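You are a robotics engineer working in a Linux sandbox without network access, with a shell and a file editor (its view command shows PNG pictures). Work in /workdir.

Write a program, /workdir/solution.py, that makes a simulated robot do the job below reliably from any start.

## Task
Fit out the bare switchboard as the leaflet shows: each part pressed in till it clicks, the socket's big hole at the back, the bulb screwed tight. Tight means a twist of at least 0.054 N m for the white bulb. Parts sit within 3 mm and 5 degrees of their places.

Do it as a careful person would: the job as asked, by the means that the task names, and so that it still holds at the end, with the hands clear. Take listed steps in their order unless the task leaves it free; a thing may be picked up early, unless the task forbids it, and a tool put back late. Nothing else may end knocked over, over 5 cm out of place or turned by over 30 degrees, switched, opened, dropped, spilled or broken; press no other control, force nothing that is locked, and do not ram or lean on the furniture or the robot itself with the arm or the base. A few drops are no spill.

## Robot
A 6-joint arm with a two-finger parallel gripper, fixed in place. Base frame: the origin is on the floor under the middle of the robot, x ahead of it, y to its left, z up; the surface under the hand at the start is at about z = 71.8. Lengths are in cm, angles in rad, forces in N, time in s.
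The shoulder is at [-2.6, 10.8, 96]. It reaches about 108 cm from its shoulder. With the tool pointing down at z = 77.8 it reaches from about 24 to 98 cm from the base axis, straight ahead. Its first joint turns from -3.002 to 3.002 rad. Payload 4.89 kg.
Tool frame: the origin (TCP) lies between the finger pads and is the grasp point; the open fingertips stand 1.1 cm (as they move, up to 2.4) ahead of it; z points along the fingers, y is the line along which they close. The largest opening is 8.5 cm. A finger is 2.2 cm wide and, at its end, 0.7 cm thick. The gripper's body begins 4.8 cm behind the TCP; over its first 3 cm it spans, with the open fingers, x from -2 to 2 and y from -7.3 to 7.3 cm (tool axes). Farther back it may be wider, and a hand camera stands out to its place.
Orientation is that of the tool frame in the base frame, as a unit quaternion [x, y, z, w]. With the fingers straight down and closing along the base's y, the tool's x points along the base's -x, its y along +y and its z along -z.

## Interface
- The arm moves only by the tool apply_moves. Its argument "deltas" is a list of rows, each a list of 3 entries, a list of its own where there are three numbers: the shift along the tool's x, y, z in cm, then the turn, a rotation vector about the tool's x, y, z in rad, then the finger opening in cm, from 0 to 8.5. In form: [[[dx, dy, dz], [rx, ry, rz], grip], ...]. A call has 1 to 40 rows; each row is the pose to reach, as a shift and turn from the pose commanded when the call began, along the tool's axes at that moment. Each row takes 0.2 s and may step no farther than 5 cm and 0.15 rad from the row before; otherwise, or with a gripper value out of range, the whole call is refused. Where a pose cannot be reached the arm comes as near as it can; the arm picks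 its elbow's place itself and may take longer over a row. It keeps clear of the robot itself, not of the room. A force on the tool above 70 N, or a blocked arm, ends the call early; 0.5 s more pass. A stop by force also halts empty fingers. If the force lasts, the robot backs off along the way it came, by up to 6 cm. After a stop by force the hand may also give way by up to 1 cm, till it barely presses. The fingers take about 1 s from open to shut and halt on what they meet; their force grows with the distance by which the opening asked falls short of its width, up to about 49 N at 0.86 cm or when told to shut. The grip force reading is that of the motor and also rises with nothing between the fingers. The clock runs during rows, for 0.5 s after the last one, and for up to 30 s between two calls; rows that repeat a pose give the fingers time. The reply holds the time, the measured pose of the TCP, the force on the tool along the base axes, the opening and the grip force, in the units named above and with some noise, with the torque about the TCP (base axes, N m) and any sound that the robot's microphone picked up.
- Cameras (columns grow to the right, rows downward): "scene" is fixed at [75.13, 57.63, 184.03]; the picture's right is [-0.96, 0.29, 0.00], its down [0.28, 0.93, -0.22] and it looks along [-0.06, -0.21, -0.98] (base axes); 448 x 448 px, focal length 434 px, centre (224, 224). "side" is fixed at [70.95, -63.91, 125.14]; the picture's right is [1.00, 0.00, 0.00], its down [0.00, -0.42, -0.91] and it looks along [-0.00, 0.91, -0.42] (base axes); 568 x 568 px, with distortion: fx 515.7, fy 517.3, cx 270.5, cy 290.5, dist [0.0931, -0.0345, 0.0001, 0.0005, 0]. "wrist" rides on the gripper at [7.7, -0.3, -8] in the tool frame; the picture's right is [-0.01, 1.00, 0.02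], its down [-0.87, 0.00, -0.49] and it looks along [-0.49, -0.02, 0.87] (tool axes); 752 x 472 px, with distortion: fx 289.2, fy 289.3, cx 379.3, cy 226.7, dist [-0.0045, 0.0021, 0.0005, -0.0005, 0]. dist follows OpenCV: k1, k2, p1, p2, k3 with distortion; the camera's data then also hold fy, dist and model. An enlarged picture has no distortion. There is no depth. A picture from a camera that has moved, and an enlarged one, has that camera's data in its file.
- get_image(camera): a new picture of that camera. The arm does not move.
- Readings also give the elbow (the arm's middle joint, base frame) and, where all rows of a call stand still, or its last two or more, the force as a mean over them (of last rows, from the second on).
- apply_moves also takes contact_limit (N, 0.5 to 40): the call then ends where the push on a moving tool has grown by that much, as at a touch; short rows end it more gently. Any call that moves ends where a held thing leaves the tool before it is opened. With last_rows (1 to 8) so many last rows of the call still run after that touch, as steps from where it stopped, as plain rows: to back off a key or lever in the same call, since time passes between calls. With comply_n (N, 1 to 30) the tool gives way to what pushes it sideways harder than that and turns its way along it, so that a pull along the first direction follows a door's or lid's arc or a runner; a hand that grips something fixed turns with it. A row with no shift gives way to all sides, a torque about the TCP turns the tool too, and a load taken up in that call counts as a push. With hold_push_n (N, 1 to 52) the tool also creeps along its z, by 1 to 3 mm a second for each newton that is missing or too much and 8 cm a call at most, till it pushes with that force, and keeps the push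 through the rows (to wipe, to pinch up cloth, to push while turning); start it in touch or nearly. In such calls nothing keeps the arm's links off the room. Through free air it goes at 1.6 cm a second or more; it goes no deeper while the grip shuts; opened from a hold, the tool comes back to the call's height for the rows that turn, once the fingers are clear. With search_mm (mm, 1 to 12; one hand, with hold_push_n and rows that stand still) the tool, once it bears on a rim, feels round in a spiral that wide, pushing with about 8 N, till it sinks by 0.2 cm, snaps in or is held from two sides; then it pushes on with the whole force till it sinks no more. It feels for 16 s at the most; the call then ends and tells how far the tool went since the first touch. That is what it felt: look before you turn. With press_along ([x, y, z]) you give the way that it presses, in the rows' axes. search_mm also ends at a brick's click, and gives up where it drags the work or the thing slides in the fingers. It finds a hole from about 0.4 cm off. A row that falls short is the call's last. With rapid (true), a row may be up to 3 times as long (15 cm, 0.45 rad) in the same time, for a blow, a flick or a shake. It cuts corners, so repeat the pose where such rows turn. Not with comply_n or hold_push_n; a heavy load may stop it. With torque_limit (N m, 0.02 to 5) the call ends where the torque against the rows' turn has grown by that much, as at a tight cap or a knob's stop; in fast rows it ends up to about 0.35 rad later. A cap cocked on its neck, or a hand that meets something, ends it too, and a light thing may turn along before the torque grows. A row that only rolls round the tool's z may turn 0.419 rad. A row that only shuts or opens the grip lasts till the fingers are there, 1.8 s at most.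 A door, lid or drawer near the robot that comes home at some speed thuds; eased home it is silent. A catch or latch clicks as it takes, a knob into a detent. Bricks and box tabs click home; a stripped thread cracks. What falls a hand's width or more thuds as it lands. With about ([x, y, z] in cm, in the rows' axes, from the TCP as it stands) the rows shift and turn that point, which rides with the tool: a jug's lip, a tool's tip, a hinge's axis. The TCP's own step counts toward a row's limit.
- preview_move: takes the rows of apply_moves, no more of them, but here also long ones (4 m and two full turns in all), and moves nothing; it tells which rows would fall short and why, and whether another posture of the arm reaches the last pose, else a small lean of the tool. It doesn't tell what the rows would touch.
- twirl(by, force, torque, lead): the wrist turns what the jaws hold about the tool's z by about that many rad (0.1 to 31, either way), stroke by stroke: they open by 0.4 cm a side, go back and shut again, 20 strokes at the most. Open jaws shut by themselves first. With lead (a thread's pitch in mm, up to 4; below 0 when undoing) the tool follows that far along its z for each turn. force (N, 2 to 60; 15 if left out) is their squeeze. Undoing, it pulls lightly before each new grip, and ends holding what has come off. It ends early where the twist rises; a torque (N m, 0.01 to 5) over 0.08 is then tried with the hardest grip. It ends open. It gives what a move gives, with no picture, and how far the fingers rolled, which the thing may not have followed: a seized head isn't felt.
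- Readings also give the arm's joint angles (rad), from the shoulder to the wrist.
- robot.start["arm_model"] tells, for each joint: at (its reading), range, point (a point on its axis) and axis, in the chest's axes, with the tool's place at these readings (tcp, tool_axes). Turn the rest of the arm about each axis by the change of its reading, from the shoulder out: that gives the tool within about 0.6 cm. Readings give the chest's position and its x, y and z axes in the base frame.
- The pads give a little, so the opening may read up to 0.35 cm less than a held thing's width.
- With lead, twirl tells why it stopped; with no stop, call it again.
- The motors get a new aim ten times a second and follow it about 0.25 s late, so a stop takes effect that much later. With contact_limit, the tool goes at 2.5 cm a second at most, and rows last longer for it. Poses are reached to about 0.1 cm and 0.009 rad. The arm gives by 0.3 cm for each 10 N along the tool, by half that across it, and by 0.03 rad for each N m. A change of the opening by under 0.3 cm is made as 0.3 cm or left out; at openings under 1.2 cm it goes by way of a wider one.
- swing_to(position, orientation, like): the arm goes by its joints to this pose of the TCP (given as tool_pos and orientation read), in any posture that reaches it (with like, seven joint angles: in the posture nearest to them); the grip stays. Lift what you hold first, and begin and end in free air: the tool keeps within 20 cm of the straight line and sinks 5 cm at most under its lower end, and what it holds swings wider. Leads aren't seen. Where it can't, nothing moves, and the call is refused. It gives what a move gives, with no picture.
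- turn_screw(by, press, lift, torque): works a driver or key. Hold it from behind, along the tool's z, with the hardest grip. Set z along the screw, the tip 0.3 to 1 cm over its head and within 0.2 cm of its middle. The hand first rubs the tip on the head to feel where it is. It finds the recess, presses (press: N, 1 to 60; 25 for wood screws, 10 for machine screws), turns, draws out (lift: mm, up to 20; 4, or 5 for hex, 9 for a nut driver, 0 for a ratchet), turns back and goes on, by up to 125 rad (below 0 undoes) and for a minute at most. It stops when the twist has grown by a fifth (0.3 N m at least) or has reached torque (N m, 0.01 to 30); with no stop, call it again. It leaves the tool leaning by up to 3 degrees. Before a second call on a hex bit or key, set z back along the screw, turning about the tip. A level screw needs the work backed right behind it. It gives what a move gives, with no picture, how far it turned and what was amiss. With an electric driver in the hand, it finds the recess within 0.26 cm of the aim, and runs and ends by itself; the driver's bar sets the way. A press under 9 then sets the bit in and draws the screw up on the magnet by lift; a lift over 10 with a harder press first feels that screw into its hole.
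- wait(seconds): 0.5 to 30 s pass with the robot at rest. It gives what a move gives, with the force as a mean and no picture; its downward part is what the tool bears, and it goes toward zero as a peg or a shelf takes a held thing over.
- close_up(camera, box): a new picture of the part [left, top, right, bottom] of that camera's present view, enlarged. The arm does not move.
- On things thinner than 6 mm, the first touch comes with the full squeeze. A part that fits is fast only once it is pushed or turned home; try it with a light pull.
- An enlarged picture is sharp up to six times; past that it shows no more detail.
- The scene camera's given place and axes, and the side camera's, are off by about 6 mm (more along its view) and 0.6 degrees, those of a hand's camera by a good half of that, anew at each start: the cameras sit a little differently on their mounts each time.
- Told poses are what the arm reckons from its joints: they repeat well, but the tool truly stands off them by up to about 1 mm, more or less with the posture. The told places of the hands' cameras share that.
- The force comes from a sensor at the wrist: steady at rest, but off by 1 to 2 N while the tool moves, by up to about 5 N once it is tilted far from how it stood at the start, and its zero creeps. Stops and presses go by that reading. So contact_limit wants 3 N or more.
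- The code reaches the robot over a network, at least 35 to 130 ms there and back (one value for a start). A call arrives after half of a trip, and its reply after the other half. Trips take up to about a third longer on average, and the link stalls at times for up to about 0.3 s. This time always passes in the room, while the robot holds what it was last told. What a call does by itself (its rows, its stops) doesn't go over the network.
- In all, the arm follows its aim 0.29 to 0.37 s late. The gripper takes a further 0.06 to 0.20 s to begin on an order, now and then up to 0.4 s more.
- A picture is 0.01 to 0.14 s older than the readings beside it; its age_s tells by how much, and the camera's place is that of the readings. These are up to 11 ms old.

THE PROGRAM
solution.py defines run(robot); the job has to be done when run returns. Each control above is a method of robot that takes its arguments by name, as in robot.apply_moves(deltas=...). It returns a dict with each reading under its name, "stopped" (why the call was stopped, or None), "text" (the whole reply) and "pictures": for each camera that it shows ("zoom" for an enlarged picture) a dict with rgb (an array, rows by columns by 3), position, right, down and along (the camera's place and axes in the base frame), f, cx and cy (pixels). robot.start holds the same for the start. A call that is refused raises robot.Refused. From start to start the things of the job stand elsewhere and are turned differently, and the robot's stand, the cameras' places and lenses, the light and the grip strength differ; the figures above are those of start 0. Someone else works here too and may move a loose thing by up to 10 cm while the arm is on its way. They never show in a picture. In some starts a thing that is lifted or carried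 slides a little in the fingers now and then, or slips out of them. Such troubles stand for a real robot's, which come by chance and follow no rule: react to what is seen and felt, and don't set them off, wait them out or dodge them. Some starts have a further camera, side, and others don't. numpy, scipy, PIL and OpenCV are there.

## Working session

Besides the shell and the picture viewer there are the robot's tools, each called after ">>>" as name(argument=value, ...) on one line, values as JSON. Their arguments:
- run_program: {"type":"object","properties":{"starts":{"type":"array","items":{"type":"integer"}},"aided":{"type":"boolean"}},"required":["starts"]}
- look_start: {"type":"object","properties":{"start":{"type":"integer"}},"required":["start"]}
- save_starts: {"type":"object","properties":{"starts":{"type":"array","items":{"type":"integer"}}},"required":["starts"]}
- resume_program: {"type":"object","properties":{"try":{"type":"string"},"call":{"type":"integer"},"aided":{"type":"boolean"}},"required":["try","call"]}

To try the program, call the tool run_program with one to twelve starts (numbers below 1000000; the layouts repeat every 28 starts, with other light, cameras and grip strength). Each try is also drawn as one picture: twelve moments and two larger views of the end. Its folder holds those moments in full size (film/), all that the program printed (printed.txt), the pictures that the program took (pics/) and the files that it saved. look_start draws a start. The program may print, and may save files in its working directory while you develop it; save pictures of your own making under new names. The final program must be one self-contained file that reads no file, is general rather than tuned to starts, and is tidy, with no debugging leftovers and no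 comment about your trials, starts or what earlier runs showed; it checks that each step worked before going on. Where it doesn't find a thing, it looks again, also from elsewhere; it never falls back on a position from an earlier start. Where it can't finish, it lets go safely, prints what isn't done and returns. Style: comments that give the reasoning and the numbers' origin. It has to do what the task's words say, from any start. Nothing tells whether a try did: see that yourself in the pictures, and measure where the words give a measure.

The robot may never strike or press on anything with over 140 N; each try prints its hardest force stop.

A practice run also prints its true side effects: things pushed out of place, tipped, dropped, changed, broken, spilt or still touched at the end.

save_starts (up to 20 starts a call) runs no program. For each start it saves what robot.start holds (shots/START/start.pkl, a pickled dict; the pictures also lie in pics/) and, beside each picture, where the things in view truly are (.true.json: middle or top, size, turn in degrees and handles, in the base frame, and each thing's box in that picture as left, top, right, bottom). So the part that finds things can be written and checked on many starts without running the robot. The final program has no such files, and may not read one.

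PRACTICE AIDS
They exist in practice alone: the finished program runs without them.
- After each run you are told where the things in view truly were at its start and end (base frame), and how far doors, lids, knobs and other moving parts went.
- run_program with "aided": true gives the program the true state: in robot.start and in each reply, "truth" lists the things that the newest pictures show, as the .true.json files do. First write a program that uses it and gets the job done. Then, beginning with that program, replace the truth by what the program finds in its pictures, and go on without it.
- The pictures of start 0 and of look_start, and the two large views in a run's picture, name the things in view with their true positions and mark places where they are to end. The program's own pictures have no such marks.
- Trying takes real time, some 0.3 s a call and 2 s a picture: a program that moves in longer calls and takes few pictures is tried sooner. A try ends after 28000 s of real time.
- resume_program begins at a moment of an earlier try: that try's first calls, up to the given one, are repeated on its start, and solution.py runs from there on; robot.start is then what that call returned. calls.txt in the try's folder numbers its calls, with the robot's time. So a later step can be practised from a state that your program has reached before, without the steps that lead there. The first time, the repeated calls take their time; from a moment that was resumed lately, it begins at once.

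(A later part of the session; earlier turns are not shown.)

>>> run_program(starts=[471,472,473,474,475,476,477,478,479,480,481,483])

```text
start 471: the program ran to its end; ended at 1093 s after 571 calls; force stops 0; side effects: none; picture: runs/039_start471/film.png
truly, at the start (base frame, cm): bare switchboard middle [77.5, 55.4, 73.3], turned -48.0 degrees; bulb holder middle [35.7, 74.5, 74.2], turned 170.0 degrees; three-pin module middle [39.9, 82.1, 73.6], turned -60.0 degrees; china fuse base middle [47.6, 66.4, 73.4], turned 70.0 degrees; pilot lamp middle [44.0, 59.7, 73.6], turned 33.0 degrees; white switch middle [31.6, 68.3, 73.6], turned 35.0 degrees; white switch middle [48.0, 58.0, 73.6], turned 0.0 degrees; fan regulator middle [40.9, 70.2, 73.8], turned -41.0 degrees; red switch middle [55.0, 63.7, 73.6], turned 144.0 degrees; china fuse carrier middle [54.3, 73.8, 73.7], turned 146.0 degrees; regulator knob middle [30.2, 76.8, 72.3], turned 19.0 degrees; blue adaptor middle [53.6, 84.0, 72.8], turned 14.0 degrees; white bulb middle [63.6, 74.2, 73.7], turned 99.0 degrees
truly, at the end (base frame, cm): bare switchboard middle [77.3, 55.6, 73.3], turned -47.0 degrees; bulb holder middle [73.9, 64.3, 76.0], turned 152.0 degrees; three-pin module middle [85.8, 51.7, 75.5], turned -47.0 degrees; china fuse base middle [78.5, 59.5, 75.3], turned 133.0 degrees; pilot lamp middle [81.7, 56.1, 75.4], turned 46.0 degrees; white switch middle [70.7, 56.7, 75.4], turned -47.0 degrees; white switch middle [67.4, 60.2, 75.4], turned -47.0 degrees; fan regulator middle [75.4, 51.7, 75.7], turned -137.0 degrees; red switch middle [80.3, 46.6, 75.4], turned 133.0 degrees; china fuse carrier middle [78.5, 59.5, 77.2], turned 133.0 degrees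; regulator knob middle [75.4, 51.7, 77.4], turned 77.0 degrees; blue adaptor middle [85.9, 51.8, 77.4], turned -46.0 degrees; white bulb middle [73.9, 64.3, 80.2], turned 7.0 degrees
truly, parts that move: matchbox tray slides from 0 (shut) to 35 (open) mm: 0 at the start, 0 to 0 on the way, 0 at the end
Looking for the bulb.
Each part has clicked in, and the bulb is tight.

start 472: the program ran to its end; ended at 883 s after 486 calls; force stops 0; side effects: none; picture: runs/039_start472/film.png
truly, at the start (base frame, cm): bare switchboard middle [70.8, 42.3, 73.4], turned -37.0 degrees; bulb holder middle [33.4, 61.5, 74.2], turned 146.0 degrees; three-pin module middle [37.7, 77.4, 73.7], turned -73.0 degrees; china fuse base middle [51.9, 57.6, 73.5], turned 101.0 degrees; pilot lamp middle [57.5, 55.0, 72.4], turned -44.0 degrees; white switch middle [26.9, 62.5, 73.6], turned 107.0 degrees; white switch middle [42.6, 46.4, 72.8], turned 30.0 degrees; fan regulator middle [32.7, 71.9, 73.8], turned -61.0 degrees; red switch middle [44.4, 62.8, 73.6], turned -27.0 degrees; china fuse carrier middle [49.3, 67.4, 73.8], turned 139.0 degrees; regulator knob middle [38.0, 53.6, 73.1], turned 13.0 degrees; blue adaptor middle [43.0, 72.3, 74.0], turned -37.0 degrees; white bulb middle [55.3, 62.9, 75.8], turned 45.0 degrees; fittings board middle [41.9, 64.2, 72.2], turned -37.0 degrees
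truly, at the end (base frame, cm): bare switchboard middle [70.8, 42.3, 73.4], turned -37.0 degrees; bulb holder middle [66.0, 50.1, 76.0], turned 100.0 degrees; three-pin module middle [79.6, 39.9, 75.5], turned -37.0 degrees; china fuse base middle [71.2, 46.2, 75.3], turned -37.0 degrees; pilot lamp middle [74.9, 43.5, 75.4], turned 153.0 degrees; white switch middle [60.4, 45.1, 75.4], turned 143.0 degrees; white switch middle [64.2, 42.2, 75.4], turned -37.0 degrees; fan regulator middle [69.6, 38.2, 75.6], turned -127.0 degrees; red switch middle [75.1, 34.0, 75.4], turned -37.0 degrees; china fuse carrier middle [71.2, 46.2, 77.2], turned 143.0 degrees; regulator knob middle [69.6, 38.2, 77.3], turned -9.0 degrees; blue adaptor middle [79.7, 40.0, 77.4], turned -37.0 degrees; white bulb middle [66.0, 50.1, 80.1], turned -86.0 degrees; fittings board middle [41.9, 64.2, 72.2], turned -37.0 degrees
truly, parts that move: power key slides from 0 (shut) to 2 (open) mm: -0 at the start, -0 to -0 on the way, -0 at the end; matchbox tray slides from 0 (shut) to 33 (open) mm: 0 at the start, 0 to 0 on the way, 0 at the end; minus key slides from 0 (shut) to 2 (open) mm: -0 at the start, -0 to -0 on the way, -0 at the end
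Each part has clicked in, and the bulb is tight.

start 473: the program ran to its end; ended at 1061 s after 330 calls; force stops 0; side effects: none; picture: runs/039_start473/film.png
truly, at the start (base frame, cm): bare switchboard middle [73.6, 44.1, 73.1], turned -37.0 degrees; bulb holder middle [39.0, 60.7, 74.0], turned -39.0 degrees; three-pin module middle [38.7, 76.2, 73.4], turned 162.0 degrees; china fuse base middle [44.0, 55.2, 73.2], turned -67.0 degrees; pilot lamp middle [47.6, 40.9, 72.1], turned -128.0 degrees; white switch middle [29.3, 56.9, 73.4], turned -128.0 degrees; white switch middle [42.9, 47.5, 73.4], turned 174.0 degrees; fan regulator middle [31.5, 64.6, 73.6], turned -118.0 degrees; red switch middle [50.1, 53.8, 73.4], turned 133.0 degrees; china fuse carrier middle [48.8, 63.2, 73.5], turned 140.0 degrees; regulator knob middle [52.3, 49.3, 72.9], turned -83.0 degrees; blue adaptor middle [42.6, 68.6, 73.7], turned -40.0 degrees; white bulb middle [54.7, 58.3, 75.6], turned 45.0 degrees
truly, at the end (base frame, cm): bare switchboard middle [73.6, 44.1, 73.1], turned -37.0 degrees; bulb holder middle [68.7, 52.1, 75.9], turned -59.0 degrees; three-pin module middle [82.6, 41.7, 75.3], turned -37.0 degrees; china fuse base middle [74.0, 48.2, 75.1], turned -37.0 degrees; pilot lamp middle [15.7, 6.7, 5.7], turned -47.0 degrees; white switch middle [29.3, 56.9, 73.4], turned -128.0 degrees; white switch middle [40.8, 57.0, 73.4], turned 175.0 degrees; fan regulator middle [31.5, 64.6, 73.6], turned -118.0 degrees; red switch middle [50.1, 53.8, 73.4], turned 133.0 degrees; china fuse carrier middle [48.8, 63.2, 73.5], turned 140.0 degrees; regulator knob middle [52.3, 49.3, 72.9], turned -83.0 degrees; blue adaptor middle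 [42.6, 68.6, 73.7], turned -40.0 degrees; white bulb middle [54.7, 58.3, 75.6], turned 45.0 degrees
truly, parts that move: power key slides from 0 (shut) to 2 (open) mm: -0 at the start, -0 to -0 on the way, -0 at the end; matchbox tray slides from 0 (shut) to 39 (open) mm: 0 at the start, 0 to 0 on the way, 0 at the end; brass gas spindle turns from 0 (shut) to 160 (open) degrees: 0 at the start, 0 to 0 on the way, 0 at the end; black gas knob turns from 0 (shut) to 160 (open) degrees: 0 at the start, 0 to 0 on the way, 0 at the end; minus key slides from 0 (shut) to 2 (open) mm: -0 at the start, -0 to -0 on the way, -0 at the end; plus key slides from 0 (shut) to 2 (open) mm: -0 at the start, -0 to -0 on the way, -0 at the end
Looking for the pilot lamp.
Looking for the pilot lamp.
Looking for the pilot lamp.
Giving up: the pilot lamp is nowhere to be seen.
Not done: the pilot lamp is not fitted; the white switch is not fitted; the white switch is not fitted; the regulator is not fitted; the red switch is not fitted; the fuse carrier is not fitted; the knob is not fitted; the adaptor is not fitted; the bulb is not fitted.

start 474: the program ran to its end; ended at 1931 s after 768 calls; force stops 0; side effects: none; picture: runs/039_start474/film.png
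truly, at the start (base frame, cm): bare switchboard middle [79.7, 35.7, 74.2], turned -57.0 degrees; bulb holder middle [50.8, 63.7, 75.0], turned 156.0 degrees; three-pin module middle [53.1, 80.0, 74.4], turned 11.0 degrees; china fuse base middle [58.6, 53.7, 74.3], turned -149.0 degrees; pilot lamp middle [50.1, 55.8, 74.1], turned 110.0 degrees; white switch middle [38.3, 69.5, 74.3], turned -103.0 degrees; white switch middle [53.1, 49.8, 74.5], turned 86.0 degrees; fan regulator middle [43.8, 75.1, 74.5], turned 114.0 degrees; red switch middle [54.5, 59.0, 74.5], turned 52.0 degrees; china fuse carrier middle [59.5, 41.1, 73.5], turned -58.0 degrees; regulator knob middle [45.1, 61.4, 74.0], turned 145.0 degrees; blue adaptor middle [58.2, 70.1, 74.8], turned -60.0 degrees; white bulb middle [68.9, 65.0, 74.1], turned 16.0 degrees
truly, at the end (base frame, cm): bare switchboard middle [79.7, 35.7, 74.2], turned -57.0 degrees; bulb holder middle [78.1, 44.0, 76.7], turned 111.0 degrees; three-pin module middle [86.7, 30.8, 76.2], turned -57.0 degrees; china fuse base middle [81.4, 39.0, 76.0], turned 123.0 degrees; pilot lamp middle [83.7, 35.4, 76.1], turned -124.0 degrees; white switch middle [74.0, 37.7, 76.1], turned -57.0 degrees; white switch middle [71.6, 41.5, 76.1], turned 123.0 degrees; fan regulator middle [77.4, 32.5, 76.3], turned 33.0 degrees; red switch middle [80.9, 27.1, 76.1], turned 123.0 degrees; china fuse carrier middle [81.4, 39.0, 77.8], turned -57.0 degrees; regulator knob middle [77.4, 32.5, 77.9], turned 133.0 degrees; blue adaptor middle [86.8, 30.8, 77.9], turned -57.0 degrees; white bulb middle [78.1, 44.0, 80.5], turned 51.0 degrees
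truly, parts that move: matchbox tray slides from 0 (shut) to 39 (open) mm: 0 at the start, 0 to 0 on the way, 0 at the end
Trying again: the hand met something over the fuse carrier.
Looking for the fuse carrier.
Looking for the fuse carrier.
Trying again: the fuse carrier is no longer where it was.
Looking for the fuse carrier.
Trying again: the fuse carrier is no longer where it was.
Looking for the fuse carrier.
Looking for the fuse carrier.
Trying again: the fuse carrier is no longer where it was.
Looking for the fuse carrier.
Trying again: the fuse carrier is no longer where it was.
Looking for the fuse carrier.
Trying again: the fuse carrier is no longer where it was.
Looking for the fuse carrier.
Looking for the fuse carrier.
Looking for the fuse carrier.
Looking for the adaptor.
Each part has clicked in, and the bulb is tight.

start 475: the program ran to its end; ended at 931 s after 509 calls; force stops 0; side effects: none; picture: runs/039_start475/film.png
truly, at the start (base frame, cm): bare switchboard middle [69.0, 33.4, 74.7], turned -34.0 degrees; bulb holder middle [41.1, 72.8, 75.6], turned 75.0 degrees; three-pin module middle [44.7, 66.0, 75.0], turned -102.0 degrees; china fuse base middle [53.6, 49.9, 74.8], turned 63.0 degrees; pilot lamp middle [37.2, 63.0, 74.6], turned 150.0 degrees; white switch middle [34.2, 70.5, 75.0], turned 55.0 degrees; white switch middle [45.8, 46.9, 75.0], turned 76.0 degrees; fan regulator middle [48.0, 77.0, 75.2], turned 72.0 degrees; red switch middle [43.2, 57.5, 75.0], turned 157.0 degrees; china fuse carrier middle [54.6, 62.1, 75.1], turned 118.0 degrees; regulator knob middle [29.0, 67.3, 73.7], turned 42.0 degrees; blue adaptor middle [51.0, 69.3, 75.3], turned -62.0 degrees; white bulb middle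 [63.3, 59.9, 75.0], turned 83.0 degrees
truly, at the end (base frame, cm): bare switchboard middle [63.9, 32.6, 74.7], turned -35.0 degrees; bulb holder middle [58.8, 40.2, 77.4], turned 40.0 degrees; three-pin module middle [72.8, 30.5, 76.8], turned -34.0 degrees; china fuse base middle [64.2, 36.5, 76.6], turned 145.0 degrees; pilot lamp middle [67.9, 33.9, 76.8], turned -63.0 degrees; white switch middle [53.3, 35.0, 76.8], turned -34.0 degrees; white switch middle [57.3, 32.2, 76.8], turned 145.0 degrees; fan regulator middle [62.8, 28.4, 77.0], turned 145.0 degrees; red switch middle [68.6, 24.4, 76.8], turned 145.0 degrees; china fuse carrier middle [64.2, 36.5, 78.6], turned 146.0 degrees; regulator knob middle [62.8, 28.4, 78.7], turned 22.0 degrees; blue adaptor middle [72.9, 30.7, 78.7], turned -35.0 degrees; white bulb middle [58.8, 40.3, 81.5], turned 136.0 degrees; fittings board middle [46.6, 62.4, 73.6], turned -62.0 degrees
truly, parts that move: matchbox tray slides from 0 (shut) to 35 (open) mm: 0 at the start, 0 to 0 on the way, 0 at the end
Each part has clicked in, and the bulb is tight.

start 476: the program ran to its end; ended at 910 s after 498 calls; force stops 0; side effects: none; picture: runs/039_start476/film.png
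truly, at the start (base frame, cm): bare switchboard middle [69.4, 37.1, 73.7], turned -31.0 degrees; bulb holder middle [43.6, 61.9, 74.5], turned -55.0 degrees; three-pin module middle [47.6, 74.9, 74.0], turned -175.0 degrees; china fuse base middle [45.9, 54.1, 73.8], turned 121.0 degrees; pilot lamp middle [40.6, 51.1, 73.6], turned -44.0 degrees; white switch middle [31.2, 59.2, 73.2], turned 36.0 degrees; white switch middle [46.4, 47.6, 74.0], turned 136.0 degrees; fan regulator middle [39.2, 68.3, 74.2], turned -55.0 degrees; red switch middle [53.1, 50.0, 74.0], turned 32.0 degrees; china fuse carrier middle [53.2, 60.4, 74.1], turned 123.0 degrees; regulator knob middle [36.4, 60.8, 73.5], turned 100.0 degrees; blue adaptor middle [49.1, 66.6, 74.3], turned -55.0 degrees; white bulb middle [62.4, 59.3, 73.6], turned 160.0 degrees
truly, at the end (base frame, cm): bare switchboard middle [69.4, 37.1, 73.7], turned -31.0 degrees; bulb holder middle [64.3, 43.9, 76.2], turned -45.0 degrees; three-pin module middle [77.8, 35.7, 75.7], turned -31.0 degrees; china fuse base middle [69.5, 40.8, 75.5], turned 149.0 degrees; pilot lamp middle [73.1, 38.6, 75.6], turned 176.0 degrees; white switch middle [63.3, 36.4, 75.6], turned -31.0 degrees; white switch middle [59.5, 38.8, 75.6], turned 149.0 degrees; fan regulator middle [68.7, 33.2, 75.8], turned -122.0 degrees; red switch middle [74.3, 29.8, 75.6], turned 149.0 degrees; china fuse carrier middle [69.5, 40.8, 77.3], turned 148.0 degrees; regulator knob middle [68.7, 33.2, 77.4], turned 39.0 degrees; blue adaptor middle [77.9, 35.9, 77.5], turned -31.0 degrees; white bulb middle [64.3, 44.0, 80.0], turned -88.0 degrees; fittings board middle [45.7, 59.8, 72.7], turned -55.0 degrees
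truly, parts that move: matchbox tray slides from 0 (shut) to 34 (open) mm: 0 at the start, 0 to 0 on the way, 0 at the end
Trying again: stopped on the way: stopped in row 6: the held thing left the tool; the commanded pose is now the measured one.
Looking for the bulb holder.
Each part has clicked in, and the bulb is tight.

start 477: the program ran to its end; ended at 880 s after 496 calls; force stops 1, the hardest at 70 N; side effects: none; picture: runs/039_start477/film.png
truly, at the start (base frame, cm): bare switchboard middle [69.8, 36.1, 73.6], turned -53.0 degrees; bulb holder middle [41.8, 70.2, 74.5], turned -103.0 degrees; three-pin module middle [48.0, 76.3, 73.9], turned -86.0 degrees; china fuse base middle [61.9, 59.5, 73.8], turned 83.0 degrees; pilot lamp middle [49.0, 56.7, 73.5], turned 74.0 degrees; white switch middle [38.9, 76.1, 73.1], turned -33.0 degrees; white switch middle [57.2, 51.9, 73.9], turned -38.0 degrees; fan regulator middle [48.3, 64.3, 74.1], turned -178.0 degrees; red switch middle [54.7, 62.8, 73.9], turned -153.0 degrees; china fuse carrier middle [60.0, 68.3, 74.0], turned 143.0 degrees; regulator knob middle [39.1, 57.6, 72.6], turned 136.0 degrees; blue adaptor middle [53.9, 73.0, 74.2], turned -37.0 degrees; white bulb middle [65.8, 64.0, 76.0], turned -40.0 degrees
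truly, at the end (base frame, cm): bare switchboard middle [69.9, 36.2, 73.6], turned -53.0 degrees; bulb holder middle [67.6, 44.7, 76.3], turned -157.0 degrees; three-pin module middle [77.4, 31.6, 75.7], turned -54.0 degrees; china fuse base middle [71.4, 39.7, 75.5], turned -53.0 degrees; pilot lamp middle [74.0, 36.1, 75.6], turned -4.0 degrees; white switch middle [63.8, 37.9, 75.6], turned -54.0 degrees; white switch middle [61.0, 41.6, 75.6], turned -53.0 degrees; fan regulator middle [67.6, 32.7, 75.9], turned -144.0 degrees; red switch middle [71.7, 27.3, 75.6], turned 127.0 degrees; china fuse carrier middle [71.4, 39.7, 77.3], turned 126.0 degrees; regulator knob middle [67.6, 32.7, 77.5], turned 67.0 degrees; blue adaptor middle [77.5, 31.7, 77.5], turned -54.0 degrees; white bulb middle [67.6, 44.7, 80.2], turned -173.0 degrees
truly, parts that move: matchbox tray slides from 0 (shut) to 35 (open) mm: 0 at the start, 0 to 0 on the way, 0 at the end
Each part has clicked in, and the bulb is tight.

start 478: the program ran to its end; ended at 937 s after 529 calls; force stops 0; side effects: none; picture: runs/039_start478/film.png
truly, at the start (base frame, cm): bare switchboard middle [67.6, 43.3, 74.7], turned -38.0 degrees; bulb holder middle [37.9, 65.3, 75.5], turned 163.0 degrees; three-pin module middle [38.0, 81.1, 75.0], turned 76.0 degrees; china fuse base middle [41.1, 56.7, 74.8], turned -100.0 degrees; pilot lamp middle [37.5, 48.9, 73.8], turned 106.0 degrees; white switch middle [29.3, 68.1, 75.0], turned -14.0 degrees; white switch middle [44.5, 46.7, 75.0], turned 120.0 degrees; fan regulator middle [34.4, 71.0, 75.2], turned -61.0 degrees; red switch middle [49.2, 51.8, 75.0], turned -179.0 degrees; china fuse carrier middle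 [54.0, 67.7, 74.3], turned 49.0 degrees; regulator knob middle [34.1, 59.7, 74.5], turned -131.0 degrees; blue adaptor middle [43.3, 71.3, 75.3], turned -44.0 degrees; white bulb middle [53.8, 61.2, 77.0], turned 66.0 degrees; fittings board middle [41.4, 63.8, 73.7], turned -44.0 degrees
truly, at the end (base frame, cm): bare switchboard middle [67.7, 43.3, 74.7], turned -39.0 degrees; bulb holder middle [63.4, 50.7, 77.2], turned 176.0 degrees; three-pin module middle [75.9, 40.8, 76.7], turned -39.0 degrees; china fuse base middle [68.2, 46.9, 76.5], turned -39.0 degrees; pilot lamp middle [71.6, 44.2, 76.7], turned -179.0 degrees; white switch middle [58.0, 46.2, 76.7], turned -39.0 degrees; white switch middle [61.5, 43.4, 76.7], turned 141.0 degrees; fan regulator middle [66.4, 39.4, 76.9], turned -128.0 degrees; red switch middle [71.6, 35.3, 76.7], turned -39.0 degrees; china fuse carrier middle [68.2, 46.9, 78.3], turned -39.0 degrees; regulator knob middle [66.4, 39.4, 78.5], turned -170.0 degrees; blue adaptor middle [76.0, 40.9, 78.5], turned -38.0 degrees; white bulb middle [63.4, 50.7, 81.1], turned -67.0 degrees; fittings board middle [41.4, 63.8, 73.7], turned -44.0 degrees
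truly, parts that move: matchbox tray slides from 0 (shut) to 34 (open) mm: 0 at the start, 0 to 0 on the way, 0 at the end; minus key slides from 0 (shut) to 2 (open) mm: -0 at the start, -0 to -0 on the way, -0 at the end
Each part has clicked in, and the bulb is tight.

start 479: the program ran to its end; ended at 1122 s after 620 calls; force stops 0; side effects: none; picture: runs/039_start479/film.png
truly, at the start (base frame, cm): bare switchboard middle [82.4, 34.2, 74.2], turned -67.0 degrees; bulb holder middle [55.1, 75.0, 75.0], turned -121.0 degrees; three-pin module middle [56.0, 58.3, 74.5], turned 50.0 degrees; china fuse base middle [59.8, 35.2, 73.5], turned -130.0 degrees; pilot lamp middle [67.0, 68.0, 73.2], turned 30.0 degrees; white switch middle [42.4, 62.4, 74.4], turned -176.0 degrees; white switch middle [56.3, 42.7, 74.4], turned 36.0 degrees; fan regulator middle [47.8, 67.5, 74.7], turned -134.0 degrees; red switch middle [59.7, 51.0, 74.4], turned -88.0 degrees; china fuse carrier middle [64.8, 58.3, 74.6], turned 128.0 degrees; regulator knob middle [52.8, 62.8, 73.9], turned 149.0 degrees; blue adaptor middle [73.6, 56.0, 74.0], turned -48.0 degrees; white bulb middle [69.3, 52.4, 76.6], turned -61.0 degrees
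truly, at the end (base frame, cm): bare switchboard middle [82.3, 34.2, 74.2], turned -68.0 degrees; bulb holder middle [82.3, 43.3, 76.8], turned -143.0 degrees; three-pin module middle [88.7, 27.7, 76.3], turned -67.0 degrees; china fuse base middle [84.7, 37.3, 76.1], turned -68.0 degrees; pilot lamp middle [86.4, 33.1, 76.2], turned 168.0 degrees; white switch middle [76.7, 37.5, 76.2], turned 113.0 degrees; white switch middle [74.9, 41.9, 76.2], turned 112.0 degrees; fan regulator middle [79.3, 31.3, 76.4], turned -158.0 degrees; red switch middle [81.9, 24.9, 76.2], turned -68.0 degrees; china fuse carrier middle [84.7, 37.3, 78.0], turned 112.0 degrees; regulator knob middle [79.3, 31.3, 78.1], turned 126.0 degrees; blue adaptor middle [88.8, 27.8, 78.2], turned -68.0 degrees; white bulb middle [82.2, 43.3, 80.9], turned -167.0 degrees
truly, parts that move: power key slides from 0 (shut) to 2 (open) mm: -0 at the start, -0 to -0 on the way, -0 at the end; matchbox tray slides from 0 (shut) to 36 (open) mm: 0 at the start, 0 to 0 on the way, 0 at the end; minus key slides from 0 (shut) to 2 (open) mm: -0 at the start, -0 to -0 on the way, -0 at the end; plus key slides from 0 (shut) to 2 (open) mm: -0 at the start, -0 to -0 on the way, -0 at the end
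Trying again: the fuse base is no longer where it was.
Trying again: stopped on the way: stopped in row 5: the held thing left the tool; the commanded pose is now the measured one.
Looking for the red switch.
Each part has clicked in, and the bulb is tight.

start 480: the program ran to its end; ended at 922 s after 530 calls; force stops 0; side effects: none; picture: runs/039_start480/film.png
truly, at the start (base frame, cm): bare switchboard middle [79.2, 37.3, 74.5], turned -62.0 degrees; bulb holder middle [41.9, 58.0, 75.3], turned 62.0 degrees; three-pin module middle [49.4, 71.9, 74.1], turned -38.0 degrees; china fuse base middle [55.5, 41.9, 74.6], turned -167.0 degrees; pilot lamp middle [58.9, 62.1, 73.9], turned 20.0 degrees; white switch middle [34.9, 54.4, 74.8], turned -15.0 degrees; white switch middle [52.5, 49.0, 74.8], turned -142.0 degrees; fan regulator middle [49.4, 55.9, 75.0], turned -83.0 degrees; red switch middle [60.3, 44.6, 74.8], turned 66.0 degrees; china fuse carrier middle [45.5, 40.4, 73.8], turned -115.0 degrees; regulator knob middle [41.6, 68.2, 73.5], turned 141.0 degrees; blue adaptor middle [53.2, 61.0, 75.1], turned -40.0 degrees; white bulb middle [64.2, 51.5, 76.8], turned 126.0 degrees
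truly, at the end (base frame, cm): bare switchboard middle [79.2, 37.3, 74.5], turned -61.0 degrees; bulb holder middle [78.1, 45.8, 77.0], turned 60.0 degrees; three-pin module middle [85.8, 31.8, 76.5], turned -61.0 degrees; china fuse base middle [81.1, 40.5, 76.3], turned 119.0 degrees; pilot lamp middle [83.1, 36.7, 76.5], turned -1.0 degrees; white switch middle [73.5, 39.8, 76.5], turned -61.0 degrees; white switch middle [71.4, 43.7, 76.5], turned -61.0 degrees; fan regulator middle [76.5, 34.3, 76.7], turned -151.0 degrees; red switch middle [79.7, 28.5, 76.5], turned -61.0 degrees; china fuse carrier middle [81.1, 40.5, 78.1], turned 119.0 degrees; regulator knob middle [76.5, 34.3, 78.3], turned 170.0 degrees; blue adaptor middle [85.9, 31.9, 78.3], turned -62.0 degrees; white bulb middle [78.1, 45.8, 80.8], turned -80.0 degrees; fittings board middle [51.7, 53.4, 73.5], turned -40.0 degrees
truly, parts that move: power key slides from 0 (shut) to 2 (open) mm: -0 at the start, -0 to -0 on the way, -0 at the end; plus key slides from 0 (shut) to 2 (open) mm: -0 at the start, -0 to -0 on the way, -0 at the end; matchbox tray slides from 0 (shut) to 34 (open) mm: 0 at the start, 0 to 0 on the way, 0 at the end; minus key slides from 0 (shut) to 2 (open) mm: -0 at the start, -0 to -0 on the way, -0 at the end
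Each part has clicked in, and the bulb is tight.

start 481: the program ran to its end; ended at 1128 s after 574 calls; force stops 1, the hardest at 70 N; side effects: none; picture: runs/039_start481/film.png
truly, at the start (base frame, cm): bare switchboard middle [74.7, 42.6, 74.3], turned -47.0 degrees; bulb holder middle [35.3, 53.8, 75.2], turned 41.0 degrees; three-pin module middle [40.2, 76.4, 74.6], turned 170.0 degrees; china fuse base middle [48.4, 55.0, 74.4], turned 114.0 degrees; pilot lamp middle [41.2, 53.0, 74.5], turned 154.0 degrees; white switch middle [34.2, 61.9, 74.5], turned -7.0 degrees; white switch middle [44.6, 49.0, 74.5], turned 106.0 degrees; fan regulator middle [43.1, 60.5, 74.8], turned -135.0 degrees; red switch middle [55.1, 50.2, 74.5], turned 89.0 degrees; china fuse carrier middle [53.4, 62.9, 74.7], turned 142.0 degrees; regulator knob middle [51.5, 43.0, 74.0], turned -121.0 degrees; blue adaptor middle [41.2, 68.2, 74.9], turned -38.0 degrees; white bulb middle [54.9, 71.2, 74.1], turned 176.0 degrees
truly, at the end (base frame, cm): bare switchboard middle [74.8, 42.7, 74.3], turned -46.0 degrees; bulb holder middle [71.3, 51.5, 77.4], turned 36.0 degrees; three-pin module middle [83.4, 38.8, 76.5], turned -46.0 degrees; china fuse base middle [75.9, 46.6, 76.3], turned 134.0 degrees; pilot lamp middle [79.2, 43.2, 76.4], turned 123.0 degrees; white switch middle [68.1, 43.8, 76.4], turned -46.0 degrees; white switch middle [64.6, 47.4, 76.4], turned 134.0 degrees; fan regulator middle [72.9, 38.7, 76.6], turned 134.0 degrees; red switch middle [77.9, 33.5, 76.4], turned -46.0 degrees; china fuse carrier middle [75.9, 46.6, 78.3], turned 132.0 degrees; regulator knob middle [72.9, 38.7, 78.4], turned -140.0 degrees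; blue adaptor middle [83.5, 38.9, 78.4], turned -46.0 degrees; white bulb middle [71.3, 51.6, 81.6], turned -124.0 degrees; fittings board middle [45.7, 59.8, 73.1], turned -39.0 degrees
truly, parts that move: power key slides from 0 (shut) to 2 (open) mm: -0 at the start, -0 to -0 on the way, -0 at the end; matchbox tray slides from 0 (shut) to 35 (open) mm: 0 at the start, 0 to 0 on the way, 0 at the end; minus key slides from 0 (shut) to 2 (open) mm: -0 at the start, -0 to -0 on the way, -0 at the end; plus key slides from 0 (shut) to 2 (open) mm: -0 at the start, -0 to -0 on the way, -0 at the end
Trying again: the knob may not be fast yet.
Trying again: stopped on the way: stopped in row 12: the held thing left the tool; the commanded pose is now the measured one.
Looking for the adaptor.
Each part has clicked in, and the bulb is tight.

start 483: the program ran to its end; ended at 908 s after 517 calls; force stops 0; side effects: none; picture: runs/039_start483/film.png
truly, at the start (base frame, cm): bare switchboard middle [83.1, 45.4, 74.5], turned -59.0 degrees; bulb holder middle [51.3, 80.0, 75.4], turned -57.0 degrees; three-pin module middle [46.7, 72.2, 74.8], turned -57.0 degrees; china fuse base middle [60.4, 61.1, 74.6], turned 119.0 degrees; pilot lamp middle [50.1, 62.4, 74.3], turned 129.0 degrees; white switch middle [38.5, 69.4, 74.7], turned 77.0 degrees; white switch middle [55.2, 50.2, 74.7], turned -84.0 degrees; fan regulator middle [53.0, 68.4, 75.0], turned -47.0 degrees; red switch middle [63.8, 56.8, 74.7], turned 106.0 degrees; china fuse carrier middle [62.4, 50.4, 74.5], turned 139.0 degrees; regulator knob middle [68.6, 69.6, 73.8], turned -170.0 degrees; blue adaptor middle [57.8, 73.3, 75.1], turned -46.0 degrees; white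 bulb middle [68.9, 61.4, 77.0], turned -90.0 degrees
truly, at the end (base frame, cm): bare switchboard middle [82.9, 45.3, 74.5], turned -58.0 degrees; bulb holder middle [81.2, 54.8, 77.3], turned -105.0 degrees; three-pin module middle [90.7, 39.7, 76.7], turned -58.0 degrees; china fuse base middle [84.8, 49.0, 76.5], turned 122.0 degrees; pilot lamp middle [87.4, 44.9, 76.6], turned 154.0 degrees; white switch middle [76.4, 47.7, 76.6], turned 121.0 degrees; white switch middle [73.8, 52.0, 76.6], turned -58.0 degrees; fan regulator middle [80.2, 41.8, 76.9], turned -58.0 degrees; red switch middle [84.1, 35.5, 76.6], turned 122.0 degrees; china fuse carrier middle [84.8, 49.0, 78.5], turned -58.0 degrees; regulator knob middle [80.2, 41.8, 78.7], turned 152.0 degrees; blue adaptor middle [90.8, 39.8, 78.7], turned -58.0 degrees; white bulb middle [81.2, 54.8, 81.6], turned 39.0 degrees
truly, parts that move: matchbox tray slides from 0 (shut) to 38 (open) mm: 0 at the start, 0 to 0 on the way, 0 at the end
Each part has clicked in, and the bulb is tight.
```

```bash
cd /workdir && ls && ls src && wc -l src/*.py solution.py && ls -d runs/* 2>/dev/null | tail -30; ls -d */ 
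```

```text
__pycache__
arity.py
audit.py
build.sh
ed.py
env.sh
exp
final.sh
lg
lib.py
lint.py
mont.py
pics
resume.py
runs
shots
show.py
showc.py
sol_022.py
sol_023.py
sol_030.py
sol_032.py
sol_033.py
sol_035.py
sol_038.py
sol_final1.py
sol_final2.py
sol_final3.py
solution.py
src
start0
tr.py
v
00_head.py
01_note.py
10_shape.py
20_parts.py
30_vision.py
32_find.py
34_spot.py
40_arm.py
42_eyes.py
45_ground.py
50_bench.py
60_plan.py
70_job.py
99_dev.py
    91 src/00_head.py
    43 src/01_note.py
   112 src/10_shape.py
   159 src/20_parts.py
   232 src/30_vision.py
   109 src/32_find.py
   211 src/34_spot.py
   152 src/40_arm.py
    49 src/42_eyes.py
    56 src/45_ground.py
   355 src/50_bench.py
   144 src/60_plan.py
   652 src/70_job.py
    18 src/99_dev.py
  2294 solution.py
  4677 total
runs/036_start455
runs/036_start456
runs/036_start457
runs/036_start458
runs/037_start448
runs/037_start455
runs/038_start459
runs/038_start460
runs/038_start461
runs/038_start462
runs/038_start463
runs/038_start464
runs/038_start465
runs/038_start466
runs/038_start467
runs/038_start468
runs/038_start469
runs/038_start470
runs/039_start471
runs/039_start472
runs/039_start473
runs/039_start474
runs/039_start475
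runs/039_start476
runs/039_start477
runs/039_start478
runs/039_start479
runs/039_start480
runs/039_start481
runs/039_start483
__pycache__/
exp/
pics/
runs/
shots/
src/
start0/
v/
```

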